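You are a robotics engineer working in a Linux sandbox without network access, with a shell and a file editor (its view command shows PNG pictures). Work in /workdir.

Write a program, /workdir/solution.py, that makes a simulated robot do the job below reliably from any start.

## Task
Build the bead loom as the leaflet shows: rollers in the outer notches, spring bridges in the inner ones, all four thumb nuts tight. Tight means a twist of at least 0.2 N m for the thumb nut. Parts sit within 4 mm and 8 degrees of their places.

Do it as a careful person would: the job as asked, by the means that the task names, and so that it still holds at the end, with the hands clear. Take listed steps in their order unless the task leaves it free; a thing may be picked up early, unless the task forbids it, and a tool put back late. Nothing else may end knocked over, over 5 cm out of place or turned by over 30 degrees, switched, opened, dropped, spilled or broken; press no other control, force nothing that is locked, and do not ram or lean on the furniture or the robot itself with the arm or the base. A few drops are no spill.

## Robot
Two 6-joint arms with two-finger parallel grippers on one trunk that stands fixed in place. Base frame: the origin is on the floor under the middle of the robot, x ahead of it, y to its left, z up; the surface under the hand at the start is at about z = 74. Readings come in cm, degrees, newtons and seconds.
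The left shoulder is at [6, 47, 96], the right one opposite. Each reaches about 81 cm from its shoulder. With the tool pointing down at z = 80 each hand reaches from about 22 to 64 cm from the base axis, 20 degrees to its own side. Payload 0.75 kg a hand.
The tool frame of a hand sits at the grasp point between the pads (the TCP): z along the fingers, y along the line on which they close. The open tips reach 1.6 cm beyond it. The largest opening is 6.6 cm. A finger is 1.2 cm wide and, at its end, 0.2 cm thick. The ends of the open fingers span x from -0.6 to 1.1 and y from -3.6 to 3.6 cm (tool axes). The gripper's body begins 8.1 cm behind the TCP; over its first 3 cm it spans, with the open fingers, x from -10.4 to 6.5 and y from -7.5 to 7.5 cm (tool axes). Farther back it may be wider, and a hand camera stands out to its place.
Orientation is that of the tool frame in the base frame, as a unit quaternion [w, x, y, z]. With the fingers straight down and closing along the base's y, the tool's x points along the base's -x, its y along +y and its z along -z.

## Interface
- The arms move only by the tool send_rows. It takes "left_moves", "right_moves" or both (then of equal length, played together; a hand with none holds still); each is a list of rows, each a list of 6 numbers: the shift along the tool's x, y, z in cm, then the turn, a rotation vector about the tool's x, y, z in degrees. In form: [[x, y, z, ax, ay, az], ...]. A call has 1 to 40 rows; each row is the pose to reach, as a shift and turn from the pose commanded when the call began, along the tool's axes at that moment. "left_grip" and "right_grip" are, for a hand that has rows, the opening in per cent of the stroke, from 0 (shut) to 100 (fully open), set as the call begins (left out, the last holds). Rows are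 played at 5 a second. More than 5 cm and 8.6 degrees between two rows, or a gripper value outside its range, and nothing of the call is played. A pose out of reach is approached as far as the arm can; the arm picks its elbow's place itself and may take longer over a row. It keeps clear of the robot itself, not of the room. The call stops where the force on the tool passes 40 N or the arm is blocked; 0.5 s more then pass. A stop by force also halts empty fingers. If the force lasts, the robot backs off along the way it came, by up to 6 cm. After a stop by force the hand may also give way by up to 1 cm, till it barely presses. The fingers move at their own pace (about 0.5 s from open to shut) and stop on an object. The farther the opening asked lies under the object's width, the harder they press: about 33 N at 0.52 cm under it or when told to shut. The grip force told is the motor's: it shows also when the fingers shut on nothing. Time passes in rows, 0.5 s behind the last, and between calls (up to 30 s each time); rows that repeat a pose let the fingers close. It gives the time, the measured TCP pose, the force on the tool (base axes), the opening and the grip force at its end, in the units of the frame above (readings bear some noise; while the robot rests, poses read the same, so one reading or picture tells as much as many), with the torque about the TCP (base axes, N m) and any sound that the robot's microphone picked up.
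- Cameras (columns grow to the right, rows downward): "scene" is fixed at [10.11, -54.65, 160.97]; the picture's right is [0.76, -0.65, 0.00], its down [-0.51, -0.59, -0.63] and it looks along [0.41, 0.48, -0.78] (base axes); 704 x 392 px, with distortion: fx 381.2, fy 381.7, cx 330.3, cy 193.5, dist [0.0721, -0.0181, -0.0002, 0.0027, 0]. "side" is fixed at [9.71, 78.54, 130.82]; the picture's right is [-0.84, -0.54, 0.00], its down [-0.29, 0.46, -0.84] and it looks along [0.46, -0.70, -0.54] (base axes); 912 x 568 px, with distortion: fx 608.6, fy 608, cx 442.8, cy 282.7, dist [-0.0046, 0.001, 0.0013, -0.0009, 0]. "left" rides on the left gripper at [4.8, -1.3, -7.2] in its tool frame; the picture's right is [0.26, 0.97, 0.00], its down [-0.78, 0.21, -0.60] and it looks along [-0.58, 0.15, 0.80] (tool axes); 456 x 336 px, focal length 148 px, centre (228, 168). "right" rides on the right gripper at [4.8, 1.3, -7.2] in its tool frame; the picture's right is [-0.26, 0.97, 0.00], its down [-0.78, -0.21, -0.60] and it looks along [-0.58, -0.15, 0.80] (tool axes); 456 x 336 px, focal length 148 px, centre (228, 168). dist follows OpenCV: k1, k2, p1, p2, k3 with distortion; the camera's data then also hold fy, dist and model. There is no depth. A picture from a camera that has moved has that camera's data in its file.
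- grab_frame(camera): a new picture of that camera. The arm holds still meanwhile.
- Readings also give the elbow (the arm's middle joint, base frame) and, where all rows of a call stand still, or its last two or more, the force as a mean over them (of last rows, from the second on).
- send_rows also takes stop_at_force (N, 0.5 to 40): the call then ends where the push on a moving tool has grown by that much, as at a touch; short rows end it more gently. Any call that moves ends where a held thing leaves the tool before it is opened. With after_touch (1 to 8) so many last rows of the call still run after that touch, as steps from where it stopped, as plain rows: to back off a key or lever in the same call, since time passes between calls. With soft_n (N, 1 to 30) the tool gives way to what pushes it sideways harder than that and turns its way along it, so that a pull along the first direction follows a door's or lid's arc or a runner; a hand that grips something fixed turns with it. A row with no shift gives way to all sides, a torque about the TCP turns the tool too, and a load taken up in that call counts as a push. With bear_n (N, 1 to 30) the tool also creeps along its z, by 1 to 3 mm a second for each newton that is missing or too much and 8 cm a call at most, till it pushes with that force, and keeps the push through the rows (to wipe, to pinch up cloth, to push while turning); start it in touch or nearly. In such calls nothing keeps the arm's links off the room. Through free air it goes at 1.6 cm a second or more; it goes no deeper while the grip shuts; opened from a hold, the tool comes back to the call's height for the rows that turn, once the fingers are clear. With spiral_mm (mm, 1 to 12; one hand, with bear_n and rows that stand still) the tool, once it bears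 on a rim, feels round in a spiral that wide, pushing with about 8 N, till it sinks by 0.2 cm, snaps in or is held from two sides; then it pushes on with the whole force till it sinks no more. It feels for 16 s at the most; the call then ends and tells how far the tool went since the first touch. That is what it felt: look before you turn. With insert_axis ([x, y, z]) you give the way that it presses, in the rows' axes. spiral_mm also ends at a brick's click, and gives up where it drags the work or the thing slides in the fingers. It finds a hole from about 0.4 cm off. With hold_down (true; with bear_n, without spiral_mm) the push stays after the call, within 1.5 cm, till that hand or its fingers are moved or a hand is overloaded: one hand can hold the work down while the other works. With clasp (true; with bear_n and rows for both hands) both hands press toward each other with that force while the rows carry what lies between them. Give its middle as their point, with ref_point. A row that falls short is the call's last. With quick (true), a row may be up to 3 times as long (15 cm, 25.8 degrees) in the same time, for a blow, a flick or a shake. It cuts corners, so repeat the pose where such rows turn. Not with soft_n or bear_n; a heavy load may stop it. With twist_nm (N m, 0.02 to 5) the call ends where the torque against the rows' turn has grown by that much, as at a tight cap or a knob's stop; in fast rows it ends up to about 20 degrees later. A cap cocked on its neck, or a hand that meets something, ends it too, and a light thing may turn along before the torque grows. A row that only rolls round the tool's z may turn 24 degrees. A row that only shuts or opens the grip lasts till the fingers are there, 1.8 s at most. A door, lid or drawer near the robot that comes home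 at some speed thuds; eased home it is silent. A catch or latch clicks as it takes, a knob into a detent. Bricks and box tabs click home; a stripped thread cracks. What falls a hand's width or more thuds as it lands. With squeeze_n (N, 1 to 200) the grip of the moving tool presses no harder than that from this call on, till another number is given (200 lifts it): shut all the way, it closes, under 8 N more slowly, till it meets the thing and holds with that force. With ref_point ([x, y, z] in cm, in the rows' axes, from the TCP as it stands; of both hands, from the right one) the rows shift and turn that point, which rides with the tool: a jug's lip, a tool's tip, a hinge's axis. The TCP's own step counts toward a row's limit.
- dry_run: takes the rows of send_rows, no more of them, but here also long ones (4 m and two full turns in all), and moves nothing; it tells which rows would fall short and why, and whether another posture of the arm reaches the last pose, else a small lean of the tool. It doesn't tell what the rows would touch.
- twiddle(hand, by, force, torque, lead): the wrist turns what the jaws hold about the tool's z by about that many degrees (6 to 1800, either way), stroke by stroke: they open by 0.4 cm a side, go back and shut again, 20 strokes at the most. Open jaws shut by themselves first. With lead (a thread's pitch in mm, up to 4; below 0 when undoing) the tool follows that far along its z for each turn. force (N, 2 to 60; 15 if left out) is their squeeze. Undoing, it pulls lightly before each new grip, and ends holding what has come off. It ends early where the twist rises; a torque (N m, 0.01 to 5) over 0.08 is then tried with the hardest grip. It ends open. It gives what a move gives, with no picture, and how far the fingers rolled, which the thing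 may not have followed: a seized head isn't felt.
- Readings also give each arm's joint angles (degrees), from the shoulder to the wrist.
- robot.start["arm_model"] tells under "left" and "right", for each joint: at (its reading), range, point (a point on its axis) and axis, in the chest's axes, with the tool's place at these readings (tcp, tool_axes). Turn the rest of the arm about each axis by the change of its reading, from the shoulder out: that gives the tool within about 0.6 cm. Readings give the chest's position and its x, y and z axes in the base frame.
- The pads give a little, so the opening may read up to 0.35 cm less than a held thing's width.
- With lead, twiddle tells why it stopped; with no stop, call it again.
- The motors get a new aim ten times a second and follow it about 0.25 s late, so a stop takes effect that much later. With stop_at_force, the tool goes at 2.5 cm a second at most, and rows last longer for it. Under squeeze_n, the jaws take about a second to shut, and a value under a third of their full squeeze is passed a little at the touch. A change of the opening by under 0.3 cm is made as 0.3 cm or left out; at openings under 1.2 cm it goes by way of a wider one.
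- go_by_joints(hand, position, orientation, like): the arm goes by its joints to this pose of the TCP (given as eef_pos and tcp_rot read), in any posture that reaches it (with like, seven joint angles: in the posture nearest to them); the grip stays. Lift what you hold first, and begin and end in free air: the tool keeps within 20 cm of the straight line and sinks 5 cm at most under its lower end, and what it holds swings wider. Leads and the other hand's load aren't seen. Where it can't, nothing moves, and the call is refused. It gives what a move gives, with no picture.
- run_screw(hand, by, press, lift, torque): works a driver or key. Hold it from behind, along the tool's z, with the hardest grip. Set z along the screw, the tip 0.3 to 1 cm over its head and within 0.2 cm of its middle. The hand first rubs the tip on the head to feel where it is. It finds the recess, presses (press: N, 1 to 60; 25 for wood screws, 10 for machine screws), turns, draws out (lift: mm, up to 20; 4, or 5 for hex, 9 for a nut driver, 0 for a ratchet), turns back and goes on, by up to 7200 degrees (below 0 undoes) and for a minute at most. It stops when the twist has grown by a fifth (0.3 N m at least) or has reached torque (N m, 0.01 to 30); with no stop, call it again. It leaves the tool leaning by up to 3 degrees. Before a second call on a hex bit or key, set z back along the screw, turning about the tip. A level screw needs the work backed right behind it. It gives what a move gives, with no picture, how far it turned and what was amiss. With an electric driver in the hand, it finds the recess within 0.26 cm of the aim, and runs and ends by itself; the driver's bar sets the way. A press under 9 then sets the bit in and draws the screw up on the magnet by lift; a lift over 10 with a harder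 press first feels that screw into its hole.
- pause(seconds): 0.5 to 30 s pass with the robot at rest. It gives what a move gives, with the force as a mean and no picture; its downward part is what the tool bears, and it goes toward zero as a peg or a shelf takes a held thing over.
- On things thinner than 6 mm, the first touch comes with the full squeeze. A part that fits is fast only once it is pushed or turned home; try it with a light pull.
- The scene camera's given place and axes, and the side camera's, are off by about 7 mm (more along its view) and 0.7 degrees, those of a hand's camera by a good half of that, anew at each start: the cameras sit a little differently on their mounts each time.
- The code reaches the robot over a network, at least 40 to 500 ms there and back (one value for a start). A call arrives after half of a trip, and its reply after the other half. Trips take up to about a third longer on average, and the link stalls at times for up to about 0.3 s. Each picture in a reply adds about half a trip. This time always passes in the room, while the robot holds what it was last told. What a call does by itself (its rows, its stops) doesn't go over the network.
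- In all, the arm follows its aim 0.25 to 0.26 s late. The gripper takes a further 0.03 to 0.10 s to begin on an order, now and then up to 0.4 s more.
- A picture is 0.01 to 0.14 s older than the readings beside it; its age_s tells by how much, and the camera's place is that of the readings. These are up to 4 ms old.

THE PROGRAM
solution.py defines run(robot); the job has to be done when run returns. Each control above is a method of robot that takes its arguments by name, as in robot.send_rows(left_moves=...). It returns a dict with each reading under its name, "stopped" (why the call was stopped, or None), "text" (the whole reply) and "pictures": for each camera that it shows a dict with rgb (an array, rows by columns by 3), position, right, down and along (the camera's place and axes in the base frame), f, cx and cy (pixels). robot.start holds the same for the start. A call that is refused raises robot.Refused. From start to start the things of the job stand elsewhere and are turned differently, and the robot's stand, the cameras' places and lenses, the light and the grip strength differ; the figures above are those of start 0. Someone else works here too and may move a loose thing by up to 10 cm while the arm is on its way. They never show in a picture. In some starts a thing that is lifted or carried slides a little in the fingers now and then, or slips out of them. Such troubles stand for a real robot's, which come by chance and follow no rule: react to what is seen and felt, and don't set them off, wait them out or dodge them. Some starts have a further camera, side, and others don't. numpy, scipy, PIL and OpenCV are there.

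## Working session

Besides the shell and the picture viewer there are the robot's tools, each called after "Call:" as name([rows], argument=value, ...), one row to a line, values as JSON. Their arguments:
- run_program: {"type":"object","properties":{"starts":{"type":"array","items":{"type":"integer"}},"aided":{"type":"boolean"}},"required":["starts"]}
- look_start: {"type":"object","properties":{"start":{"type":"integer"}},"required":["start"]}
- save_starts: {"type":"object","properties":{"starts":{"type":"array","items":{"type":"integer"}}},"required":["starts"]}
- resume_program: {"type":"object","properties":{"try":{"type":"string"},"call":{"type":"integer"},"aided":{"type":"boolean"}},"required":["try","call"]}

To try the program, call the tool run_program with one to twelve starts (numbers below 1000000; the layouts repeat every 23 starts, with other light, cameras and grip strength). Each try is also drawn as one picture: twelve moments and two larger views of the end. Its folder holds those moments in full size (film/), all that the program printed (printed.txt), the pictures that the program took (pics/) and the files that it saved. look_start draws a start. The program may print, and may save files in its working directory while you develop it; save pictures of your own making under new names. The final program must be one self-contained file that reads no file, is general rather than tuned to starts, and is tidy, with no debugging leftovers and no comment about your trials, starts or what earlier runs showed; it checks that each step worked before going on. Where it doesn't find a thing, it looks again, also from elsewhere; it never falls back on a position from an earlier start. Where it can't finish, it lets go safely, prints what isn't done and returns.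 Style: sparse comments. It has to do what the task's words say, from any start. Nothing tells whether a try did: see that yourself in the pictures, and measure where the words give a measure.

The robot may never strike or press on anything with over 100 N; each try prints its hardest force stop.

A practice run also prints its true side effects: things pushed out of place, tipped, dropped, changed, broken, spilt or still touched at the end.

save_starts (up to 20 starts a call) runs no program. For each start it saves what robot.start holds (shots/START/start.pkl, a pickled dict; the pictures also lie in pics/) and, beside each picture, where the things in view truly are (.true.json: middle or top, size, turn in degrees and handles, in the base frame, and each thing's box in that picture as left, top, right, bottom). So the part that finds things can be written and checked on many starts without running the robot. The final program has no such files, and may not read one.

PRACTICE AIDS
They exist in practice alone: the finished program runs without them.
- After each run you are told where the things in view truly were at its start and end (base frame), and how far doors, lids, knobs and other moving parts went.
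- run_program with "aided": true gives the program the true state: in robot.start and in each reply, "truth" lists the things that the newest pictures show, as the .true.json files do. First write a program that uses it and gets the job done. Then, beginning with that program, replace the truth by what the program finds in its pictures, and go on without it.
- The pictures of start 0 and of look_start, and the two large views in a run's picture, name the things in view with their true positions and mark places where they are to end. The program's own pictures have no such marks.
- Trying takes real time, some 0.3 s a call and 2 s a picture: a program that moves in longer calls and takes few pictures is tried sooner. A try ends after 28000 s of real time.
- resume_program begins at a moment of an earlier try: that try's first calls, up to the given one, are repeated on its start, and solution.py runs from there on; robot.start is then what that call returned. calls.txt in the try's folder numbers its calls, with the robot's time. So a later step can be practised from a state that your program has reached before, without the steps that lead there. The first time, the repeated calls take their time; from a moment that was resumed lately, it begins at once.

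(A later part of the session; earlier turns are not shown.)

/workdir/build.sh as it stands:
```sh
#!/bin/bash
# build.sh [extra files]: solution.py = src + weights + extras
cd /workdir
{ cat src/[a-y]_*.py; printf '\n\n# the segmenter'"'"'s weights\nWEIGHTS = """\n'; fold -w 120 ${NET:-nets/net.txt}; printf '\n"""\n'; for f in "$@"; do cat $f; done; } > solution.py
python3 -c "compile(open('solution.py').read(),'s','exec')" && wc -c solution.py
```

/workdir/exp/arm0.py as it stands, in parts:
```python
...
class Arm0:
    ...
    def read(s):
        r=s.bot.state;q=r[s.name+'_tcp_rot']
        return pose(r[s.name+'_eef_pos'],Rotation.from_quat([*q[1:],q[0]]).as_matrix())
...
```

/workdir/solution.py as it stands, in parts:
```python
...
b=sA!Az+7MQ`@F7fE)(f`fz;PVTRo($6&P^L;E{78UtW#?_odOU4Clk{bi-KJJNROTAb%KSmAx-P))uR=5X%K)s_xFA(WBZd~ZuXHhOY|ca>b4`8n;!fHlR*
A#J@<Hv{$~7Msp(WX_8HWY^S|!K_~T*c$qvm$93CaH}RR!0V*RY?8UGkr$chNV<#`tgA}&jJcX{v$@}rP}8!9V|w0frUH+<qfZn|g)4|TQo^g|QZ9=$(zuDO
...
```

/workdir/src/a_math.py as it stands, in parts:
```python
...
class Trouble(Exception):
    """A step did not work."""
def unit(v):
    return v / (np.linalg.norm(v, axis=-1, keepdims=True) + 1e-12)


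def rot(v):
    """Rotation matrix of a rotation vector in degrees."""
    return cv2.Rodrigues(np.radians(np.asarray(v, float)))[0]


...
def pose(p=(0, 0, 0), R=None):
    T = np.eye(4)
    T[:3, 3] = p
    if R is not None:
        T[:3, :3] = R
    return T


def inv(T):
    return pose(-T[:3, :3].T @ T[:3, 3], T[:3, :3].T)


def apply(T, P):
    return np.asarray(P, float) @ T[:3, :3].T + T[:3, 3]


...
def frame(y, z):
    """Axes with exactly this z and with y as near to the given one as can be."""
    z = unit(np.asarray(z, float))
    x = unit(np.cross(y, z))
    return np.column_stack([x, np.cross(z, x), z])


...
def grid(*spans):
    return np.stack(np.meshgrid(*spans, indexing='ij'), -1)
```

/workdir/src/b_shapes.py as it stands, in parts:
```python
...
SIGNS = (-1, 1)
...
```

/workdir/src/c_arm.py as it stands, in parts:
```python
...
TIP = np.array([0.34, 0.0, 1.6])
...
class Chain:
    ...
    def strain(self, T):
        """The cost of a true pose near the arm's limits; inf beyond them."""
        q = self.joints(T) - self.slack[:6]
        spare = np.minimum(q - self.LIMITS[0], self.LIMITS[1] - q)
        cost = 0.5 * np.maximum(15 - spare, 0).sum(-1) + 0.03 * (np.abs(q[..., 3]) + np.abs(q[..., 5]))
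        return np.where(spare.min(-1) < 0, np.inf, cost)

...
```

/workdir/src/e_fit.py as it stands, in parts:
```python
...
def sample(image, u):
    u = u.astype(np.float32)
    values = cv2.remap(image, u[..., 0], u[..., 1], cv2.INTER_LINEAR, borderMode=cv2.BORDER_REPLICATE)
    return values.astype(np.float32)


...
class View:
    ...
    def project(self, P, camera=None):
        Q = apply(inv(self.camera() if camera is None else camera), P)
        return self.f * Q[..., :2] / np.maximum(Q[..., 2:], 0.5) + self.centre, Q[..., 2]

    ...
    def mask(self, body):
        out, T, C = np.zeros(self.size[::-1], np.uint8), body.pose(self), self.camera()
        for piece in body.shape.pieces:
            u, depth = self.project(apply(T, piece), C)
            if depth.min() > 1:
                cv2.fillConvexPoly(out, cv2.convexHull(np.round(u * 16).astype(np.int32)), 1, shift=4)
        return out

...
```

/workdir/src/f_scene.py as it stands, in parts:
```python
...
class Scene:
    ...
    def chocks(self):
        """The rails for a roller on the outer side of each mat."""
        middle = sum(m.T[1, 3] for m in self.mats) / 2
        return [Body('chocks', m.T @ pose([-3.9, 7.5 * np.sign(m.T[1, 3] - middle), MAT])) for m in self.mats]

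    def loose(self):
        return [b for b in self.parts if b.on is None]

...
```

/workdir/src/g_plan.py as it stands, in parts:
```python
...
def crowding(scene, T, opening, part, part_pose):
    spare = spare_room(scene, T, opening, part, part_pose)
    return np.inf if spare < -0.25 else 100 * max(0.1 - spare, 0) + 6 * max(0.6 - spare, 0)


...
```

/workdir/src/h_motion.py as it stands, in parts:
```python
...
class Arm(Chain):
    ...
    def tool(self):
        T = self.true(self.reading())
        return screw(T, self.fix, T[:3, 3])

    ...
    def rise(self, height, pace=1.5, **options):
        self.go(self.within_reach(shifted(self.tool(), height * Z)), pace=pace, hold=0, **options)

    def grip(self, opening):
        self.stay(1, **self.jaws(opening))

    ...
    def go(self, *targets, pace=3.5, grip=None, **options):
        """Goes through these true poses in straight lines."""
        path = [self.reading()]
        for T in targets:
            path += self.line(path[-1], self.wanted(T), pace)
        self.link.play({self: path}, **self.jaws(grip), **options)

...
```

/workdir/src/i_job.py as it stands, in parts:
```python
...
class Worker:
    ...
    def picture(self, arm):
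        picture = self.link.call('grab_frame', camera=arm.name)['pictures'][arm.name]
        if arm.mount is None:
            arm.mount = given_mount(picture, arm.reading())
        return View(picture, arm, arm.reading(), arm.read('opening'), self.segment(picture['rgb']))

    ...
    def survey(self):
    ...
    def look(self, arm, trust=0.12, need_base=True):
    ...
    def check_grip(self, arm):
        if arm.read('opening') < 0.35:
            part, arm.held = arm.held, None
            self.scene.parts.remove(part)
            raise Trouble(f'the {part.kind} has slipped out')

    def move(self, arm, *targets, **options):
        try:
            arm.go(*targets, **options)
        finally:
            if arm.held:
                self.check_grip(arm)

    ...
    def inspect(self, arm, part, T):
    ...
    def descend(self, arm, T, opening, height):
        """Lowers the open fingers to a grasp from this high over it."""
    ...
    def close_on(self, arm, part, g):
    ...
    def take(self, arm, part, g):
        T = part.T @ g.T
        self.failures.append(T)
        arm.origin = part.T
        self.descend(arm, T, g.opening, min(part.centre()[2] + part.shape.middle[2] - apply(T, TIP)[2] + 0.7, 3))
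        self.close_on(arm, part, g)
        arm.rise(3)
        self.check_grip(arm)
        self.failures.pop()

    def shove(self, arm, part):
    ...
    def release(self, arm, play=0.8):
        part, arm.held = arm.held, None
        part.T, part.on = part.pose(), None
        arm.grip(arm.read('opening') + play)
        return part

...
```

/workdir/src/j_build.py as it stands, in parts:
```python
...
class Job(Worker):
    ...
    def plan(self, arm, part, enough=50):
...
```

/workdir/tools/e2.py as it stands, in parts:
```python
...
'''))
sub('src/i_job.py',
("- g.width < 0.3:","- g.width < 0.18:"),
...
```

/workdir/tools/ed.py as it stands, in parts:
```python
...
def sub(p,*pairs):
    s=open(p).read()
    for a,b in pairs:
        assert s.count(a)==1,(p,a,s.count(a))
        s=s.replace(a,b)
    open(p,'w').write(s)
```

```bash
cd /workdir; cat exp/dev.py; echo -------; cat exp/e11.py
```

```text
# ======== development logging
import pickle, sys, time, traceback
np.set_printoptions(precision=2,suppress=True,linewidth=250)
LOG=[];DEV={'n':0,'truth':[],'tr':[],'tw':[]};OUT=open('dev.txt','w')
NAMES={'loom base':'base','loom cheek':'cheek','warp roller':'roller','spring bridge':'bridge','clamp bar':'bar','thumb nut':'nut'}
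CAP=4000
class Cap(Exception): pass
def say(*a): print('[%d %.0fs]'%(DEV['n'],DEV['job'].link.state['clock']),*a,file=OUT,flush=True)
def snap(job,view):
    if job.scene is None: return None
    return [(b.kind,b.pose(view).copy(),'held' if isinstance(b.on,Chain) else 'seat' if b.on else '') for b in job.scene.bodies()]
def true_seat(job,part):
    T=DEV['truth'];b=[t for t in T if t['name']=='loom base'];c=[t for t in T if NAMES.get(t['name'])==part.kind]
    if not b or not c: return None
    B=pose([*b[0]['centre'][:2],TABLE],rot(Z*b[0]['yaw']));B=B@pose(R=rot(Z*(180*(B[:3,0]@job.scene.base.T[:3,0]<0))));want=apply(inv(job.scene.base.T),part.centre())
    t=min(c,key=lambda t:np.linalg.norm(apply(inv(B),t['centre'])-want));return apply(inv(B),t['centre'])-want,(t['yaw']-b[0]['yaw']+45)%90-45,t['tilt']
def _wrap(cls,name):
    def deco(f):
        old=getattr(cls,name);setattr(cls,name,lambda s,*a,**k:f(old,s,*a,**k))
    return deco
@_wrap(Link,'call')
def _(old,s,control,**k):
    if s.state['clock']>CAP: raise Cap
    r=old(s,control,**k);DEV['n']+=1;DEV['last']=r
    if control=='grab_frame': DEV['truth']=r.get('truth') or []
    extra=' / '.join(l for l in r['text'].split('\n') if not l.startswith(('left','right','chest','clock')))
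    if control!='grab_frame' and (r['stopped'] or control!='send_rows' or extra and not(extra.startswith('stops so') and '/' not in extra)): say('  >',control,{a:b for a,b in k.items() if 'moves' not in a and 'axis' not in a},'|',extra)
    return r
@_wrap(Worker,'__init__')
def _(old,s,robot): DEV['job']=s;old(s,robot)
@_wrap(Worker,'picture')
def _(old,s,arm):
    v=old(s,arm);r=DEV['last'];p=dict(r['pictures'][arm.name]);data=cv2.imencode('.png',p['rgb'])[1].tobytes();fn='pics%d.bin'%(len(LOG)//110)
    with open(fn,'ab') as f: p['rgb']=(fn,f.tell(),len(data));f.write(data)
    v.entry=dict(n=DEV['n'],cam=arm.name,pic=p,truth=pickle.dumps(r.get('truth')),state={k:x for k,x in s.link.state.items() if k not in('pictures','truth','text')});LOG.append(v.entry);return v
def keep(job,v): v.entry.update(tool=v.tool.copy(),mount=v.arm.mount,slack=v.arm.slack.copy(),bodies=snap(job,v))
@_wrap(Worker,'survey')
def _(old,s,*a):
    old(s,*a)
    for v in s.scene.views:
        if 'tool' not in v.entry: keep(s,v);v.entry['survey']=1
    say('survey',len(s.scene.parts),'base',s.base_state(),'stretch %.1f'%s.base_stretch(s.base_state()),'front',s.scene.front,[t['centre'][:2]+[t['yaw']] for t in DEV['truth'] if 'base' in t['name']],*[a.slack[:6].round(1) for a in s.arms])
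@_wrap(Worker,'look')
def _(old,s,arm,*a,**k):
    v=old(s,arm,*a,**k);keep(s,v);DEV['view']=v;return v
@_wrap(Scene,'update')
def _(old,s,v):
    T=s.base.T;ok=old(s,v);f,l=v.support(s.base,s.bodies())
    if not ok or gap(T,s.base.T)[0]>.5 or f<.5*l-10: say('   base',ok,np.round(gap(T,s.base.T),2),'support',round(f),round(l))
    if not ok: keep(DEV['job'],v)
    return ok
@_wrap(Worker,'inspect')
def _(old,s,arm,part,*a):
    T=part.T;DEV.pop('view',0)
    try: return old(s,arm,part,*a)
    finally:
        if 'view' in DEV: keep(s,DEV['view']);say('inspect',part.kind,part.centre(),'up',part.T[2,:3],'moved',np.round(gap(T,part.T),2),'fix',arm.fix)
_refit=refit_held
def refit_held(part,view,trust):
    T=part.T;_refit(part,view,trust);f=view.support(part,[]);a,b=view.fill(part,[])
    if part.T is not T or f[0]<.5*f[1]: say('  held',offset(T,part.T,part.shape.middle),'support',np.round(f,0),'fill %.2f'%(a/(b+1e-6)),'open',view.opening)
@_wrap(Worker,'take')
def _(old,s,arm,part,g):
    say('take',arm.name,part.kind,'tilt %.0f'%tilt(part.T@g.T),'cost',g.cost,'w',g.width,'q',arm.joints(part.T@g.T).round());old(s,arm,part,g)
@_wrap(Worker,'set_down')
def _(old,s,arm,T): say('set_down',T[:3,3],T[2,:3],'tilt %.0f'%tilt(T@inv(arm.held.T)));old(s,arm,T)
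@_wrap(Job,'misfit')
def _(old,s,part,local):
    e=old(s,part,local);arm=part.on
    if isinstance(arm,Chain) and DEV.get('mf')!=DEV['n']: DEV['mf']=DEV['n'];say('    misfit',e,'F',arm.read('wrist_force'))
    return e
@_wrap(Job,'check_seat')
def _(old,s,seat,v,*a):
    part=seat.part;t=true_seat(s,part);old(s,seat,v,*a)
    if a and part in s.scene.parts: say('ADOPTED',seat.kind,seat.T[:2,3],t)
    if not a and (len(v)==2 or not seat.part): say('SEATED' if seat.part else 'UNSEATED',seat.kind,seat.T[:2,3],'truth',t)
@_wrap(Job,'seen_pose')
def _(old,s,part,views):
    T,sh=old(s,part,views);o=offset(part.T,T,part.shape.middle)
    if len(views)==2 or .05<sh<.5 or o[2]>.25 and sh>.1: say('   seen',part.kind,o,'%.2f'%sh,np.round(views[0].support(part,s.scene.bodies())) if views else '')
    return T,sh
@_wrap(Job,'free_hands')
def _(old,s):
    e=sys.exc_info()[1]
    if e: say('TROUBLE',e if isinstance(e,Trouble) else traceback.format_exc());DEV['tr'].append(str(e)[:40])
    old(s)
@_wrap(Arm,'arrive')
def _(old,s,origin,command,free):
    old(s,origin,command,free);d,a=gap(s.forward(command),s.reading())
    if d>2.5 or a>5 and free: say('   LAG',s.name,round(d,1),round(a,1),'cmd',command.round(),'now',s.joints(s.reading()).round(),'sag',s.sag.round(1))
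@_wrap(Arm,'twist')
def _(old,s): t=old(s);DEV['tw'].append(round(float(t),2));return t
@_wrap(Job,'tighten')
def _(old,s,seat):
    DEV['tw']=[];b=s.base_state()
    try: old(s,seat)
    finally: say('NUT',seat.T[:2,3],seat.tight,DEV['tw'],'base moved',s.base_state()-b,'truth',true_seat(s,seat.part))
@_wrap(Worker,'hand_over')
def _(old,s,arm,place):
    o=s.other(arm);say('HANDOVER',place.T[:3,3],'q',arm.joints(place.T@inv(arm.held.T)).round(),o.joints(place.T@place.grasp.T).round(),'gap %.1f'%hand_gap(inv(arm.held.T),arm.grasp.opening,place.grasp.T,place.grasp.opening));old(s,arm,place)
@_wrap(Worker,'close_on')
def _(old,s,arm,part,g):
    try: old(s,arm,part,g)
    finally:
        if abs(arm.read('opening')-g.width+.1)>.12: say('  closed at',arm.read('opening'),'for',g.width)
@_wrap(Worker,'shove')
def _(old,s,arm,part):
    def mv(a,*t,**k): Worker.move(s,a,*t,**k);say('    push err',a.error(t[-1]),'F',a.read('wrist_force'))
    T=part.T;s.move=mv
    try: r=old(s,arm,part)
    finally: del s.move
    say('SHOVE',r,part.kind,offset(T,part.T,part.shape.middle));return r
CHECK={}
def checkpoint(J):
    S=J.scene;B=S.bodies()
    CHECK[DEV['n']]=dict(bodies=[(b.kind,b.T,b.on is S.base) for b in B],seats=[(B.index(s.part) if s.part in B else None,s.tight) for s in J.seats],front=S.front,corner=S.corner,leaflet=S.leaflet.T,
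        field=zlib.compress(np.clip(S.field*4,-120,120).round().astype(np.int8).tobytes()),shape=S.field.shape,arms=[{k:getattr(a,k) for k in('slack','mount','sag','fix','command','lead','lost')} for a in J.arms])
    CHECK[DEV['n']]=pickle.dumps((CHECK[DEV['n']],{k:v for k,v in J.link.state.items() if k in('arm_model','chest position')}));say('checkpoint')
for _n in('fit_part','tighten','move_base'):
    if hasattr(Job,_n):
        @_wrap(Job,_n)
        def _(old,s,*a):
            if not any(x.held for x in s.arms): checkpoint(s)
            return old(s,*a)
def restore(J):
    c,_=pickle.loads(base64.b85decode(RESUME[1]));DEV['n']=RESUME[0];S=J.scene=Scene.__new__(Scene);B=[Body(k,T) for k,T,_ in c['bodies']];S.base,S.mats,S.parts,S.views=B[0],B[1:3],B[3:],[]
    for b,(_,_,on) in zip(B,c['bodies']): b.on=S.base if on else None
    for s,(i,t) in zip(J.seats,c['seats']): s.part,s.tight=i and B[i],t
    S.leaflet=Body('leaflet',c['leaflet']);S.front,S.corner,S.field=c['front'],c['corner'],np.frombuffer(zlib.decompress(c['field']),np.int8).reshape(c['shape'])/4
    for a,d in zip(J.arms,c['arms']): vars(a).update(d)
@_wrap(Job,'__init__')
def _(old,s,robot):
    if 'RESUME' in globals():
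        for k,v in pickle.loads(base64.b85decode(RESUME[1]))[1].items(): robot.start.setdefault(k,v)
    old(s,robot)
    if 'RESUME' in globals():
        restore(s);s.review=lambda:vars(s).pop('review')
_run=run
def run(robot):
    try: _run(robot)
    except Cap: print('CAP')
    except Exception: traceback.print_exc(file=OUT);print(traceback.format_exc()[-300:])
-------

def _run(robot):
    J=Job(robot);J.survey();S=J.scene;arm=J.arms[0];c=[c for c in S.chocks() if c.T[1,3]>0][0]
    nut=min((b for b in S.loose() if b.kind=='nut'),key=lambda b:np.linalg.norm(b.centre()-c.centre()))
    J.inspect(arm,nut,pose(nut.centre()+Z,downward(90)));c=[c for c in S.chocks() if c.T[1,3]>0][0]
    p=nut.centre();tr=lambda:min((t for t in DEV['truth'] if 'nut' in t['name']),key=lambda t:np.linalg.norm(t['centre']-p))
    def show(w): J.look(arm,0,False);print(w,'F',arm.read('wrist_force'),'Tq',arm.read('wrist_torque'),'open',arm.read('opening'),arm.read('gripper_force'),tr()['centre'],tr()['tilt'],DEV['n'])
    end=apply(c.T,[2,1.3,0]);way=unit((end-p)*[1,1,0]);span=(end-p)@way+1.25
    def at(bank,opening,down,back=0.0):
        R=rot(bank*np.cross(Z,way))@frame(-way,-Z)
        return pose(end+back*way-down*Z-R@(TIP-opening/2*Y),R)
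    J.descend(arm,at(7,span+1.2,-0.1,.6),span+1.2,2.5);show('down')
    arm.grip(span-0.7);show('shut')
    w=arm.read('opening')+.1
    for bank in (9,13,17,21):
        arm.go(at(bank,w,0.4),pace=.4,free=False);show(bank)
    arm.grip(w+1);arm.rise(4);show('up');J.inspect(arm,nut,pose(nut.centre()+Z,downward(90)));print(apply(inv(c.T),nut.centre()),nut.T[2,:3])
```

```bash
cd /workdir; cp -r src src_ctx11; cat src/e_fit.py; sed -n '/def free_spots/,$p' src/f_scene.py
```

```text
# ---------------------------------------------------------------- fitting shapes to pictures

ORIGIN = np.array([45.0, 0.0, TABLE])
VIEW_PLAY = np.array([0.2, 0.2, 0.2, 0.5, 0.5, 0.4])


def screw(T, x, about=ORIGIN):
    R = rot(x[3:])
    return pose(about + R @ (T[:3, 3] - about) + x[:3], frame(*(R @ T[:3, 1:3]).T))


def lever(point):
    """Turns a small motion about ORIGIN into the same motion about this point."""
    A = np.eye(6)
    A[:3, 3:] = np.radians(np.cross(np.eye(3), point - ORIGIN)).T
    return A


def offset(A, B, point=(0, 0, 0)):
    """Shift (of a point that rides along) and turn that lead from pose A to pose B."""
    return np.r_[apply(B, point) - apply(A, point), rotvec(B[:3, :3] @ A[:3, :3].T)]


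def sample(image, u):
    u = u.astype(np.float32)
    values = cv2.remap(image, u[..., 0], u[..., 1], cv2.INTER_LINEAR, borderMode=cv2.BORDER_REPLICATE)
    return values.astype(np.float32)


def best_peak(g, steps, liking):
    """Per row, the place and height of the best liked peak of g."""
    top = (g[:, 1:-1] >= g[:, :-2]) & (g[:, 1:-1] > g[:, 2:])
    j = (top * liking[:, 1:-1]).argmax(1) + 1
    i = np.arange(len(j))
    a, b, c = g[i, j - 1], g[i, j], g[i, j + 1]
    fine = np.clip(0.5 * (a - c) / np.minimum(a - 2 * b + c, -1e-6), -0.5, 0.5)
    return steps[j] + fine * (steps[1] - steps[0]), b * top[i, j - 1]


class Body:
    """A thing with its pose T: in the room, or relative to the body or the arm that it is on."""

    def __init__(self, kind, T, on=None):
        self.kind, self.shape, self.T, self.on = kind, SHAPES[kind], T, on

    def carrier(self, view=None):
        if self.on is None:
            return np.eye(4)
        if isinstance(self.on, Body):
            return self.on.T
        return view.tool if view is not None and view.arm is self.on else self.on.tool()

    def pose(self, view=None):
        return self.carrier(view) @ self.T

    def centre(self):
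        return apply(self.pose(), self.shape.middle)


class View:
    """A hand camera's picture, with what each pixel shows and the tool's pose as far as it is known."""

    def __init__(self, picture, arm, reading, opening, prob):
        self.arm, self.reading, self.opening = arm, reading, opening
        self.f, self.centre = picture['f'], np.array([picture['cx'], picture['cy']])
        self.rgb, self.levels = picture['rgb'], np.round(255 * prob).astype(np.uint8)
        self.size, self.parts = np.array(self.rgb.shape[1::-1]), (250 * self.share(*COUNTS)).astype(np.uint8)
        self.clear = cv2.erode(1 - self.share('finger'), np.ones((4, 4)))
        self.tool = arm.true(reading)

    def share(self, *kinds):
        return self.levels[[CLASS[kind] for kind in kinds]].sum(0, dtype=np.float32) / 255

    def camera(self):
        return self.tool @ self.arm.mount

    def project(self, P, camera=None):
        Q = apply(inv(self.camera() if camera is None else camera), P)
        return self.f * Q[..., :2] / np.maximum(Q[..., 2:], 0.5) + self.centre, Q[..., 2]

    def inside(self, u, depth, margin=2):
        return (depth > 1.5) & (u >= margin).all(-1) & (u < self.size - 1 - margin).all(-1)

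    def rays(self, u):
        return np.concatenate([(u - self.centre) / self.f, np.ones_like(u[..., :1])], -1) @ self.camera()[:3, :3].T

    def mask(self, body):
        out, T, C = np.zeros(self.size[::-1], np.uint8), body.pose(self), self.camera()
        for piece in body.shape.pieces:
            u, depth = self.project(apply(T, piece), C)
            if depth.min() > 1:
                cv2.fillConvexPoly(out, cv2.convexHull(np.round(u * 16).astype(np.int32)), 1, shift=4)
        return out

    def votes(self, kind, explained=()):
        """Per pixel, how much speaks for a part of this kind and how much against; what may hide it is neither."""
        own = self.share(kind)
        for body in explained:
            own = own * (1 - cv2.dilate(self.mask(body), np.ones((5, 5))))
        return own, self.share('table', 'mat', 'leaflet', 'base') + 0.5 * self.share('other')

    def shows(self, P, others):
        """Which of these points lie in the picture with none of the bodies before them."""
        C = self.camera()
        keep, D = self.inside(*self.project(P, C)), P - C[:3, 3]
        towards = unit(D)
        for other in others if keep.any() else ():
            S = other.pose(self)
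            near = np.linalg.norm(np.cross(towards, apply(S, other.shape.middle) - C[:3, 3]), axis=1)
            m = keep & (near < other.shape.radius)
            if m.any():
                keep[m] = other.shape.hit(apply(inv(S), C[:3, 3]), D[m] @ S[:3, :3], 0.05) > 0.99
        return keep

    def fill(self, body, others):
        """How much of the body the picture shows as a thing of its kind, and how much of it is in sight."""
        P = apply(body.pose(self), body.shape.filling)
        u = self.project(P)[0][None]
        free = self.shows(P, [b for b in others if b is not body]) * sample(self.clear, u)
        return (free * sample(self.levels[CLASS[body.kind]], u) / 255).mean(), free.mean()

    def edges(self, body, others):
        """The body's visible edge points: place, pixel, normal, length in pixels, and whether on its outline."""
        C, T = self.camera(), body.pose(self)
        eye = apply(inv(T), C[:3, 3])
        E = body.shape.outline(eye)
        P = apply(T, E[:, :3])
        u, depth = self.project(P, C)
        keep = self.inside(u, depth)
        keep[keep] = body.shape.hit(eye, E[keep, :3] - eye, 0.03) > 1
        keep[keep] = self.shows(P[keep], [b for b in others if b is not body])
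        E, P, u = E[keep], P[keep], u[keep]
        t = (self.project(P + 0.1 * E[:, 3:] @ T[:3, :3].T, C)[0] - u) * 10
        n = unit(t[:, ::-1] * [1, -1])
        hits = np.isfinite(body.shape.hit(eye, self.rays(np.vstack([u + 0.6 * n, u - 0.6 * n])) @ T[:3, :3]))
        ahead, behind = hits.reshape(2, -1)
        n[ahead & ~behind] *= -1
        return P, u, n, np.linalg.norm(t, axis=1), ahead != behind

    def match(self, body, others, reach):
        """How far the picture's edges lie from the body's: rows of d(pixel)/d(motion), gaps, weights, lengths."""
        P, u, n, length, rim = self.edges(body, others)
        coarse = reach > 4
        if coarse:
            P, u, n, length, rim = P[rim], u[rim], n[rim], length[rim], rim[rim]
        if not len(P):
            return np.zeros((0, 6)), np.zeros(0), np.zeros(0), np.zeros(0)
        steps = np.arange(-reach - 1, reach + 1.01, 1.0 if coarse else 0.5)
        line = u[:, None] + steps[:, None] * n[:, None]
        clear = sample(self.clear, line)
        own = sample(self.levels[CLASS[body.kind]], line) / 255
        g = own[:, :-2] - own[:, 2:]
        if body.kind not in COUNTS:
            hidden = sample(self.parts, line) / 255
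            g = g - np.maximum(hidden[:, 2:] - hidden[:, :-2], 0)
        g = np.maximum(g, 0) * rim[:, None] * (1.0 if coarse else 0.4)
        if not coarse:
            beside = n[:, None, ::-1] * [1, -1]
            colour = sum(sample(self.rgb, line + k * beside) for k in (-1, 0, 1)) / 3
            change = colour[:, 2:] - colour[:, :-2]
            change = change + 1.5 * (change - change.mean(2, keepdims=True))
            g = g + np.linalg.norm(change, axis=2) / (colour.mean((1, 2))[:, None] + 25)
        g = g * clear[:, 1:-1]
        d, height = best_peak(g, steps[1:-1], np.sqrt(np.minimum(g, 0.6)) * np.exp(-(steps[1:-1] / reach) ** 2 * 1.4))
        length = np.minimum(length, 4) / 3 * clear[:, len(steps) // 2]
        C = self.camera()
        Q = apply(inv(C), P)
        J = (n @ C[:3, :2].T - (n * Q[:, :2]).sum(1, keepdims=True) / Q[:, 2:] * C[:3, 2]) * self.f / Q[:, 2:]
        return np.hstack([J, np.radians(np.cross(P - ORIGIN, J))]), d, length * np.clip((height - 0.04) / 0.14, 0, 1), length

    def support(self, body, others):
        """How much of the body's visible edge length the picture bears out, and that length."""
        _, d, weight, length = self.match(body, others, 2)
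        return weight @ np.exp(-d * d / 1.0), length.sum()


def adjust(views, bodies, priors, reaches, scene=None, play=1.0, calibrate=False):
    """Moves the views and the bodies in priors {body: (pose, spreads, axes)} till the bodies' edges fit the pictures.

    With play 0 the views stay; with calibrate the arms' slack is fitted too. Gives each free body's covariance.
    """
    scene = bodies if scene is None else scene
    arms = list(dict.fromkeys(v.arm for v in views)) if calibrate else []
    slots, size = {}, 0
    for thing, n in [(b, 6) for b in priors] + [(v, 6) for v in views if play] + [(a, len(Chain.SLACK)) for a in arms]:
        slots[thing], size = np.arange(size, size + n), size + n
    for reach in reaches:
        H0, g0 = np.zeros((size, size)), np.zeros(size)

        def lean_on(index, A, error, spread):
            H0[np.ix_(index, index)] += A.T @ (A / spread[:, None] ** 2)
            g0[index] += A.T @ (error / spread ** 2)

        for body, (T, spread, axes) in priors.items():
            K = np.kron(np.eye(2), axes.T)
            now = body.pose(views[0])
            lean_on(slots[body], K @ lever(apply(now, body.shape.middle)),
                    K @ offset(now, body.carrier(views[0]) @ T, body.shape.middle), np.array(spread, float))
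        for v in views if play else ():
            expected = v.arm.true(v.reading)
            index, A = slots[v], lever(apply(v.tool, -8 * Z))
            if calibrate:
                moved = [offset(expected, v.arm.true(v.reading, v.arm.slack + 0.01 * e), -8 * Z) * -100
                         for e in np.eye(len(Chain.SLACK))]
                index, A = np.r_[index, slots[v.arm]], np.hstack([A, np.transpose(moved)])
            lean_on(index, A, offset(v.tool, expected, -8 * Z), VIEW_PLAY * play)
        for a in arms:
            lean_on(slots[a], np.eye(len(a.slack)), -a.slack, Chain.SLACK)

        terms = []
        for v, body in itertools.product(views, bodies):
            movers = [(body, 1), (body.on, 1), (v, -1)] if not isinstance(body.on, Chain) else [(body, 1)]
            movers = [(m, s) for m, s in movers if m in slots and not isinstance(m, Chain)]
            if movers:
                J, d, weight, _ = v.match(body, scene, reach)
                if weight.any():
                    terms.append((np.concatenate([slots[m] for m, _ in movers]),
                                  np.hstack([s * J for _, s in movers]), d, weight))
        x = np.zeros(size)
        for scale in (0.6, 0.35, 0.25):
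            H, g = H0.copy(), g0.copy()
            for index, A, d, weight in terms:
                w = weight / (1 + ((d - A @ x[index]) / (scale * reach + 0.1)) ** 2) / (0.8 + 0.3 * reach) ** 2
                H[np.ix_(index, index)] += A.T @ (A * w[:, None])
                g[index] += A.T @ (w * d)
            x = np.linalg.solve(H, g)
        moved = {b: inv(b.carrier(views[0])) @ screw(b.pose(views[0]), x[slots[b]]) for b in priors}
        for body, T in moved.items():
            body.T = T
        for v in views if play else ():
            v.tool = screw(v.tool, x[slots[v]])
        for a in arms:
            a.slack = a.slack + x[slots[a]]
    cover = np.linalg.inv(H)
    levers = {b: lever(apply(b.pose(views[0]), b.shape.middle)) for b in priors}
    return {b: A @ cover[np.ix_(slots[b], slots[b])] @ A.T for b, A in levers.items()}


def refit_held(part, view, trust):
    """Finds a part in the fingers anew; a new pose has to fit better than the old one by the share trust."""
    gain = 2 * view.share(part.kind) + view.share('finger') - 1
    size, visible = view.support(part, [])[1], view.fill(part, [])[1]

    def slid(x, z, pitch):
        return Body(part.kind, pose(TIP, rot(Y * pitch)) @ pose([x, 0, z] - TIP) @ part.T, part.on)

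    def fitted(slide, spread, reaches):
        body = slid(*slide)
        adjust([view], [body], {body: (body.T, spread, view.tool[:3, :3])}, reaches, play=0)
        return body

    @functools.cache
    def cover(slide):
        return gain[view.mask(slid(*slide)) > 0].sum()

    def recognised(body):
        there, shown = view.fill(body, [])
        return there > 0.35 * max(shown, 0.8 * visible)

    def worth(body):
        found, length = view.support(body, [])
        change = offset(part.T, body.T, apply(inv(part.T), TIP)) / [0.5, 0.5, 0.8, 6, 5, 6]
        doubt = trust * (body is not part) + 0.12 * min(change @ change, 1)
        return found - 0.4 * length + 0.01 * gain[view.mask(body) > 0].sum() - doubt * size

    best = (0, 0, 0)
    for step in (0.75, 0.25):
        for _ in range(4):
            best = max(map(tuple, best + step * grid([0, -1, 1], [0, -1, 1], [0, -16, 16]).reshape(-1, 3)), key=cover)
    near = [fitted((0, z, 0), [0.15, 0.06, 0.2, 1.5, 1.5, 1], [3, 3, 2]) for z in (-0.3, 0, 0.3)]
    far = [fitted(slide, [0.4, 0.06, 0.4, 2, 8, 2], [6, 4, 3, 2, 2]) for slide in {(0, 0, 0), best}]
    part.T = max([part] + near + list(filter(recognised, far)), key=worth).T


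def find_mount(views, given):
    """Where the camera truly sits on the hand, from the outlines of the fingers."""
    sides = [(0, 1), (1, 2), (2, 3), (3, 0), (0, 4), (1, 5), (2, 6), (3, 7)]

    def outline(v):
        ends = []
        for s in SIGNS:
            V = finger(v.opening, s, (0, 4.2))
            ring = cv2.convexHull(v.project(V, given)[0].astype(np.float32), returnPoints=False).ravel()
            ends += [V[[a, b]] for a, b in zip(ring, np.roll(ring, -1)) if (a, b) in sides or (b, a) in sides]
        P, D = [], []
        for a, b in ends:
            pixels = np.linalg.norm(np.diff(v.project(np.array([a, b]), given)[0], axis=0))
            share = np.arange(2, pixels - 1.9, 2.0) / pixels
            P.append(a + np.outer(share, b - a))
            D.append(np.tile(b - a, (len(share), 1)))
        P, D = np.vstack(P), np.vstack(D)
        t = v.project(P + 0.01 * D, given)[0] - v.project(P, given)[0]
        return P, unit(t[:, ::-1] * [1, -1])

    def camera(x):
        return screw(given, x, given[:3, 3])

    marks = [(v, *outline(v)) for v in views]
    darks = [cv2.GaussianBlur(v.share('finger'), (0, 0), 1.5) for v in views[:3]]

    def contrast(shift):
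        total = 0
        for (v, P, n), dark in zip(marks, darks):
            u = v.project(P, shifted(given, shift))[0]
            total += (sample(dark, (u - 3 * n)[None]) - sample(dark, (u + 3 * n)[None])).sum()
        return total

    across = np.arange(-1.0, 1.1, 0.25)
    x = np.r_[max((given[:3, :3] @ d for d in itertools.product(across, across, 2 * across)), key=contrast), 0, 0, 0]
    spread = np.array([0.5, 0.5, 0.6, 0.25, 0.25, 0.25])
    for reach in (6, 4, 3, 2, 2):
        H, g = np.diag(spread ** -2), -x / spread ** 2
        for v, P, n in marks:
            u = v.project(P, camera(x))[0]
            steps = np.arange(-reach - 1, reach + 1.01, 0.5)
            grey = sample(v.rgb, u[:, None] + steps[:, None] * n[:, None]).mean(2)
            rise = grey[:, 2:] - grey[:, :-2]
            d, height = best_peak(rise, steps[1:-1], rise / (grey[:, :-2] + 30))
            A = np.transpose([((v.project(P, camera(x + 0.01 * e))[0] - u) * n).sum(1) * 100 for e in np.eye(6)])
            w = (height > 12) / (1 + (d / (0.3 * reach)) ** 2) / 4
            H, g = H + A.T @ (A * w[:, None]), g + A.T @ (w * d)
        x = x + np.linalg.solve(H, g)
    return camera(x)


def given_mount(picture, reading):
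    return inv(reading) @ pose(picture['position'], frame(picture['down'], picture['along']))


def reading_of(state, name):
    w, x, y, z = state[name + '_tcp_rot']
    return pose(state[name + '_eef_pos'], Rotation.from_quat([x, y, z, w]).as_matrix())
    def free_spots(self, radius, skip):
        """Level spots on the table, the mats or the base's middle with this much room around them."""
        G = grid(np.arange(self.front + 6, 62, 1.5), np.arange(-46, 46, 1.5), [0.0]).reshape(-1, 3)
        G[:, 2] = self.floor(G)
        ring = np.array([heading(a) * r for a in range(0, 360, 30) for r in (0.5, 1)])
        P = (G[:, None] + radius * ring).reshape(-1, 3)
        level = (self.floor(P) == P[:, 2]).reshape(len(G), -1).all(1)
        for chocks in self.chocks():
            level &= np.linalg.norm(G - chocks.centre(), axis=1) > radius + 4
        G = G[level]
        P = (G[:, None] + (radius + 1.2) * ring + 1.2 * Z).reshape(-1, 3)
        return G[(self.room(P, skip).reshape(len(G), -1) > 1.0).all(1) & (self.room(G + 1.2 * Z, skip) > 1.0)]
```

```bash
cd /workdir; cat tools/ed.py; cat > tools/p1.py <<'EOF'
from ed import *
sub('src/f_scene.py',("""    def loose(self):
""","""    def astride(self, part):
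        \"\"\"The rails between which this part may be jammed, if any.\"\"\"
        for rails in self.chocks() if part.kind == 'nut' and abs(part.T[2, 2]) > 0.8 else ():
            if (np.abs(apply(inv(rails.T), part.centre())) < [2.4, 0.3, 1.3]).all():
                return rails

    def loose(self):
"""))
sub('src/i_job.py',("""        self.close_on(arm, part, g)
        arm.rise(3)
        self.check_grip(arm)
        self.failures.pop()
""","""        rails = self.scene.astride(part)
        self.close_on(arm, part, g)
        if rails and self.comes_along(arm, rails):
            self.move(arm, part.pose() @ inv(part.T) @ inv(arm.tool()) @ T, pace=0.3, free=False)
            self.release(arm)
            arm.rise(3)
            self.prise(arm, part, rails)
            raise Trouble(f'the {part.kind} was jammed between the rails')
        arm.rise(3)
        self.check_grip(arm)
        self.failures.pop()

    def comes_along(self, arm, body):
        \"\"\"Lifts the hand a little, and tells whether this body stays put in the hand's picture.\"\"\"
        before = self.picture(arm)
        arm.rise(1.2, pace=0.4, free=False)
        after = self.picture(arm)
        P = apply(body.T, grid(np.arange(-3, 3, 0.1), np.arange(-3.5, 3.5, 0.1), [0.3])[:, :, 0])
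        u, w = before.project(P)[0], after.project(P)[0]
        free = before.clear * after.clear * (1 - cv2.dilate(after.mask(arm.held), np.ones((7, 7))))
        weight, was = sample(free, u) * sample(free, w), sample(before.rgb, u)
        along, stayed = ((weight * ((sample(after.rgb, v) - was) ** 2).sum(2)).sum() for v in (u, w))
        return along < stayed

    def prise(self, arm, nut, rails):
        \"\"\"Rocks a nut loose, with one finger on its rim and the other behind the end of a rail.\"\"\"
        ways, centre = [], nut.centre()
        for side, flip in itertools.product(SIGNS, SIGNS):
            end = apply(rails.T, [np.copysign(2, -apply(inv(rails.T), centre)[0]), 1.3 * side, 0])
            way = unit((end - centre) * [1, 1, 0])
            span = (end - centre) @ way + 1.25
            stages = [(7, span + 1.2, 0.6 * way + 0.1 * Z)] + [(bank, span - 0.5, -0.4 * Z) for bank in (9, 13, 17, 20)]
            poses = [pose(end + shift, rot(bank * np.cross(Z, way)) @ frame(flip * way, -Z))
                     @ pose(-TIP - flip * opening / 2 * Y) for bank, opening, shift in stages]
            ways.append((arm.strain(poses[0]) + crowding(self.scene, poses[0], span + 1.2, nut, nut.T), span, poses))
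        cost, span, poses = min(ways, key=lambda w: w[0])
        if cost < np.inf:
            self.descend(arm, poses[0], span + 1.2, 2.5)
            arm.grip(span - 0.7)
            for T in poses[1:]:
                arm.go(T, pace=0.4, free=False)
            arm.grip(span + 0.5)
            arm.rise(4)
"""))
sub('src/i_job.py',("""            self.move(arm, part.pose() @ inv(part.T) @ inv(arm.tool()) @ T, pace=0.3, free=False)
""","""            self.move(arm, T, pace=0.3, free=False)
"""))
EOF
cd tools && python3 p1.py && cd .. && cat > exp/e12.py <<'EOF'

def _run(robot):
    J=Job(robot);J.survey();S=J.scene;arm=J.arms[0];c=[c for c in S.chocks() if c.T[1,3]>0][0]
    nut=min((b for b in S.loose() if b.kind=='nut'),key=lambda b:np.linalg.norm(b.centre()-c.centre()))
    p=nut.centre();tr=lambda:[(t['centre'],t['tilt']) for t in [min((t for t in DEV['truth'] if 'nut' in t['name']),key=lambda t:np.linalg.norm(t['centre']-p))]]
    for k in range(4):
        _,g,pl=J.plan(arm,nut);J.inspect(arm,nut,nut.T@g.T);_,g,pl=J.plan(arm,nut)
        print(k,'astride',bool(S.astride(nut)),apply(inv([c for c in S.chocks() if c.T[1,3]>0][0].T),nut.centre()),tr(),[m.T[:2,3] for m in S.mats])
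        try: J.take(arm,nut,g)
        except Trouble as e: print(e);continue
        J.look(arm,0);print('got',tr(),arm.read('opening'));break
EOF
./build.sh exp/dev.py exp/e12.py
```

```text
import os
os.chdir('/workdir')
def sub(p,*pairs):
    s=open(p).read()
    for a,b in pairs:
        assert s.count(a)==1,(p,a,s.count(a))
        s=s.replace(a,b)
    open(p,'w').write(s)
307703 solution.py
```

Call:
run_program(starts=[11,34,126], aided=true)

```text
start 11: the program ran to its end; ended at 173 s after 104 calls; force stops 0; side effects: loom nut1 is still touched; picture: runs/028_start11/film.png
truly, at the start (base frame, cm): loom base middle [53.2, 10.1, 78.4], turned 85.0 degrees; warp roller middle [29.0, 50.8, 75.1], turned -15.0 degrees; spring bridge middle [44.5, 40.0, 76.3], turned -90.0 degrees; loom cheek middle [57.0, 32.3, 77.5], turned -90.0 degrees; clamp bar middle [55.1, 40.9, 75.3], turned -60.0 degrees; loom cheek middle [74.2, 44.1, 76.7], turned -137.0 degrees; clamp bar middle [45.8, 32.3, 75.3], turned -90.0 degrees; warp roller middle [43.5, -27.5, 75.9], turned -87.0 degrees; spring bridge middle [43.3, -22.5, 76.3], turned -87.0 degrees; loom cheek middle [57.2, -16.4, 77.5], turned -173.0 degrees; clamp bar middle [53.3, -23.2, 75.3], turned -85.0 degrees; loom cheek middle [69.5, -27.6, 76.7], turned -105.0 degrees; clamp bar middle [54.2, -10.7, 75.3], turned 117.0 degrees; thumb nut middle [28.8, 22.3, 74.7], turned 161.0 degrees; thumb nut middle [42.8, 45.0, 75.6], turned -45.0 degrees; thumb nut middle [36.0, -32.0, 74.8], turned -147.0 degrees
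truly, at the end (base frame, cm): loom base middle [53.2, 10.1, 78.4], turned 85.0 degrees; warp roller middle [29.0, 50.8, 75.1], turned -15.0 degrees; spring bridge middle [45.2, 40.0, 78.7], turned -87.0 degrees; loom cheek middle [58.0, 33.0, 78.1], turned -88.0 degrees; clamp bar middle [55.5, 41.4, 76.3], turned -57.0 degrees; loom cheek middle [74.2, 44.1, 76.7], turned -137.0 degrees; clamp bar middle [46.7, 32.2, 77.6], turned -87.0 degrees; warp roller middle [43.5, -27.5, 75.9], turned -87.0 degrees; spring bridge middle [43.3, -22.5, 76.3], turned -87.0 degrees; loom cheek middle [57.2, -16.4, 77.5], turned -173.0 degrees; clamp bar middle [53.3, -23.2, 75.3], turned -85.0 degrees; loom cheek middle [69.5, -27.6, 76.7], turned -105.0 degrees; clamp bar middle [54.2, -10.7, 75.3], turned 117.0 degrees; thumb nut middle [28.8, 22.3, 74.7], turned 161.0 degrees; thumb nut middle [43.1, 44.8, 78.5], turned -46.0 degrees; thumb nut middle [36.0, -32.0, 74.8], turned -147.0 degrees
0 astride True [-1.56  0.09  0.73] [([42.8, 45.0, 75.6], 0)] [array([ 47.16, -20.89]), array([49.55, 36.27])]
the nut was jammed between the rails
1 astride True [-1.42 -0.03  0.71] [([43.0, 44.9, 75.7], 17)] [array([ 47.15, -20.92]), array([49.61, 36.31])]
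the nut was jammed between the rails
2 astride False [-1.23  0.05  1.26] [([43.2, 45.0, 75.8], 26)] [array([ 47.15, -20.94]), array([49.64, 36.34])]
got [([43.1, 44.8, 78.5], 32)] 2.44
seated ---------------- cpu 18 ['221268']

start 34: the program ran to its end; ended at 228 s after 143 calls; force stops 0; side effects: none; picture: runs/028_start34/film.png
truly, at the start (base frame, cm): loom base middle [53.2, 10.1, 78.4], turned 85.0 degrees; warp roller middle [28.9, 50.8, 75.1], turned -15.0 degrees; spring bridge middle [44.5, 40.0, 76.3], turned -90.0 degrees; loom cheek middle [57.0, 32.3, 77.5], turned -90.0 degrees; clamp bar middle [55.1, 40.9, 75.3], turned -60.0 degrees; loom cheek middle [74.2, 44.1, 76.7], turned -137.0 degrees; clamp bar middle [45.8, 32.3, 75.3], turned -90.0 degrees; warp roller middle [43.5, -27.5, 75.9], turned -87.0 degrees; spring bridge middle [43.3, -22.5, 76.3], turned -87.0 degrees; loom cheek middle [57.2, -16.4, 77.5], turned -173.0 degrees; clamp bar middle [53.3, -23.2, 75.3], turned -85.0 degrees; loom cheek middle [69.5, -27.6, 76.7], turned -105.0 degrees; clamp bar middle [54.2, -10.7, 75.3], turned 117.0 degrees; thumb nut middle [28.8, 22.3, 74.7], turned 161.0 degrees; thumb nut middle [42.8, 45.0, 75.6], turned -45.0 degrees; thumb nut middle [36.0, -31.9, 74.8], turned -147.0 degrees
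truly, at the end (base frame, cm): loom base middle [53.2, 10.1, 78.4], turned 85.0 degrees; warp roller middle [28.9, 50.8, 75.1], turned -15.0 degrees; spring bridge middle [45.6, 39.7, 76.3], turned -87.0 degrees; loom cheek middle [58.1, 32.7, 77.5], turned -89.0 degrees; clamp bar middle [56.1, 41.0, 75.3], turned -58.0 degrees; loom cheek middle [74.2, 44.1, 76.7], turned -137.0 degrees; clamp bar middle [47.1, 31.7, 75.3], turned -87.0 degrees; warp roller middle [43.5, -27.5, 75.9], turned -87.0 degrees; spring bridge middle [43.3, -22.5, 76.3], turned -87.0 degrees; loom cheek middle [57.2, -16.4, 77.5], turned -173.0 degrees; clamp bar middle [53.3, -23.2, 75.3], turned -85.0 degrees; loom cheek middle [69.5, -27.6, 76.7], turned -105.0 degrees; clamp bar middle [54.2, -10.7, 75.3], turned 117.0 degrees; thumb nut middle [28.8, 22.3, 74.7], turned 161.0 degrees; thumb nut middle [46.5, 45.0, 76.3], turned -118.0 degrees; thumb nut middle [36.0, -31.9, 74.8], turned -147.0 degrees
0 astride True [-1.56  0.11  0.72] [([42.8, 45.0, 75.6], 0)] [array([ 47.22, -20.88]), array([49.61, 36.34])]
the nut was jammed between the rails
1 astride True [-1.45 -0.04  0.7 ] [([43.1, 45.1, 75.7], 18)] [array([ 47.2 , -20.89]), array([49.75, 36.41])]
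the nut was jammed between the rails
2 astride True [-1.4   0.2   0.69] [([43.8, 45.9, 75.7], 23)] [array([ 47.2 , -20.89]), array([49.95, 36.55])]
the nut was jammed between the rails
3 astride True [-1.17 -0.1   0.71] [([44.4, 45.4, 75.8], 40)] [array([ 47.2, -20.9]), array([50.1 , 36.61])]
the nut was jammed between the rails
seated ---------------- cpu 15 ['219024']

start 126: the program ran to its end; ended at 214 s after 129 calls; force stops 0; side effects: none; picture: runs/028_start126/film.png
truly, at the start (base frame, cm): loom base middle [53.2, 10.1, 78.4], turned 85.0 degrees; warp roller middle [29.0, 50.8, 75.1], turned -15.0 degrees; spring bridge middle [44.5, 40.0, 76.3], turned -90.0 degrees; loom cheek middle [57.0, 32.3, 77.5], turned -90.0 degrees; clamp bar middle [55.1, 40.9, 75.3], turned -60.0 degrees; loom cheek middle [74.2, 44.1, 76.7], turned -137.0 degrees; clamp bar middle [45.8, 32.3, 75.3], turned -90.0 degrees; warp roller middle [43.5, -27.5, 75.9], turned -87.0 degrees; spring bridge middle [43.3, -22.5, 76.3], turned -87.0 degrees; loom cheek middle [57.2, -16.4, 77.5], turned -173.0 degrees; clamp bar middle [53.3, -23.2, 75.3], turned -85.0 degrees; loom cheek middle [69.5, -27.6, 76.7], turned -105.0 degrees; clamp bar middle [54.2, -10.7, 75.3], turned 117.0 degrees; thumb nut middle [28.8, 22.3, 74.7], turned 161.0 degrees; thumb nut middle [42.8, 45.0, 75.6], turned -45.0 degrees; thumb nut middle [36.0, -32.0, 74.8], turned -147.0 degrees
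truly, at the end (base frame, cm): loom base middle [53.2, 10.1, 78.4], turned 85.0 degrees; warp roller middle [29.0, 50.8, 75.1], turned -15.0 degrees; spring bridge middle [44.8, 40.2, 76.3], turned -89.0 degrees; loom cheek middle [57.6, 32.8, 77.5], turned -88.0 degrees; clamp bar middle [55.4, 41.2, 75.3], turned -58.0 degrees; loom cheek middle [74.2, 44.1, 76.7], turned -137.0 degrees; clamp bar middle [46.2, 32.6, 75.3], turned -89.0 degrees; warp roller middle [43.5, -27.5, 75.9], turned -87.0 degrees; spring bridge middle [43.3, -22.5, 76.3], turned -87.0 degrees; loom cheek middle [57.2, -16.4, 77.5], turned -173.0 degrees; clamp bar middle [53.3, -23.2, 75.3], turned -85.0 degrees; loom cheek middle [69.5, -27.6, 76.7], turned -105.0 degrees; clamp bar middle [54.2, -10.7, 75.3], turned 117.0 degrees; thumb nut middle [28.8, 22.3, 74.7], turned 161.0 degrees; thumb nut middle [44.4, 44.9, 77.7], turned -68.0 degrees; thumb nut middle [36.0, -32.0, 74.8], turned -147.0 degrees
0 astride True [-1.56  0.1   0.73] [([42.8, 45.0, 75.6], 0)] [array([ 47.28, -20.9 ]), array([49.63, 36.3 ])]
the nut was jammed between the rails
1 astride True [-1.46 -0.04  0.71] [([43.1, 44.8, 75.7], 19)] [array([ 47.28, -20.91]), array([49.74, 36.32])]
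the nut was jammed between the rails
2 astride True [-1.27  0.09  0.71] [([43.6, 45.0, 75.8], 34)] [array([ 47.28, -20.91]), array([49.76, 36.35])]
the nut was jammed between the rails
3 astride False [-0.26 -0.05  1.24] [([44.2, 45.0, 76.2], 80)] [array([ 47.27, -20.93]), array([49.75, 36.28])]
got [([44.4, 44.9, 79.0], 78)] 2.7
seated ---------------- cpu 20 ['221260']
```

```bash
cd /workdir; cat runs/027*/printed.txt | cut -c1-200; grep -h "take\|inspect" runs/028_start34/dev.txt | cut -c1-200
```

```text
down F [-1.1, 0.2, 4.5] Tq [0.01, 0.01, 0.0] open 6.18 0.0 [42.8, 45.0, 75.6] 0 53
shut F [0.5, -0.5, 3.8] Tq [0.06, -0.05, 0.07] open 5.19 29.0 [42.8, 45.3, 75.6] 9 55
9 F [-5.8, -0.5, 12.6] Tq [0.07, -0.52, -0.15] open 5.19 29.7 [42.8, 45.3, 75.6] 10 57
13 F [-5.4, -0.8, 11.4] Tq [0.03, -0.43, -0.12] open 5.19 29.2 [42.8, 45.3, 75.6] 13 59
17 F [-5.3, -0.7, 8.7] Tq [0.04, -0.4, -0.2] open 5.16 29.4 [42.9, 45.3, 75.6] 16 61
21 F [-1.5, -0.3, 12.3] Tq [0.07, -0.26, -0.07] open 5.13 28.2 [42.9, 45.3, 75.7] 20 63
up F [0.3, 0.0, -2.9] Tq [-0.09, -0.17, 0.01] open 6.32 0.1 [42.9, 45.3, 75.7] 19 66
[-1.36  0.4   0.7 ] [-0.   -0.01  1.  ]
seated ---------------- cpu 14 ['221224']
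down F [-0.2, -0.6, 1.7] Tq [0.04, 0.09, 0.03] open 6.19 0.1 [42.8, 45.0, 75.6] 0 52
shut F [3.1, 0.0, 5.0] Tq [0.03, -0.02, 0.13] open 5.17 28.9 [42.7, 45.2, 75.6] 9 54
9 F [-4.2, -0.3, 6.9] Tq [0.01, -0.28, -0.05] open 5.17 28.8 [42.7, 45.3, 75.6] 10 56
13 F [-3.8, -0.1, 6.0] Tq [0.06, -0.35, 0.07] open 5.21 28.6 [42.7, 45.4, 75.6] 13 58
17 F [-4.6, 0.0, 6.1] Tq [0.02, -0.36, -0.23] open 5.17 28.6 [42.7, 45.5, 75.6] 16 60
21 F [-1.8, 0.3, 5.1] Tq [-0.04, -0.05, 0.06] open 4.33 0.7 [42.4, 45.3, 75.7] 18 62
up F [1.8, 0.4, -3.4] Tq [-0.06, -0.12, -0.01] open 6.31 0.0 [42.8, 45.4, 75.7] 16 65
[-1.44  0.4   0.7 ] [ 0.   -0.02  1.  ]
seated ---------------- cpu 14 ['221148']
[48 84s] inspect nut [44.29 44.04 75.53] up [ 0. -0.  1.] moved [0.05 0.13] fix [-0.02 -0.02 -0.18  0.02  0.48  0.11]
[48 84s] take left nut tilt 0 cost 0 w 2.54 q [ -4. -52. 102.   0.  40. -94.]
[72 124s] inspect nut [44.53 43.96 75.51] up [-0.02 -0.    1.  ] moved [0.19 1.29] fix [-0.25 -0.19 -0.29 -0.11 -0.18 -0.03]
[72 124s] take left nut tilt 1 cost 0 w 2.54 q [ -5. -51. 100.  -0.  42.  86.]
[97 162s] inspect nut [45.   44.47 75.5 ] up [-0.  0.  1.] moved [0.65 1.21] fix [-0.39 -0.43 -0.21 -0.54  0.42  1.38]
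[97 162s] take left nut tilt 0 cost 0 w 2.54 q [ -4. -50.  99.   0.  41. -94.]
[122 201s] inspect nut [45.26 44.16 75.51] up [ 0.01 -0.01  1.  ] moved [0.41 1.04] fix [-0.73 -0.18 -0.27  0.    0.35 -0.69]
[122 201s] take left nut tilt 1 cost 0 w 2.54 q [ -4. -50.  99.  -1.  41.  87.]
```

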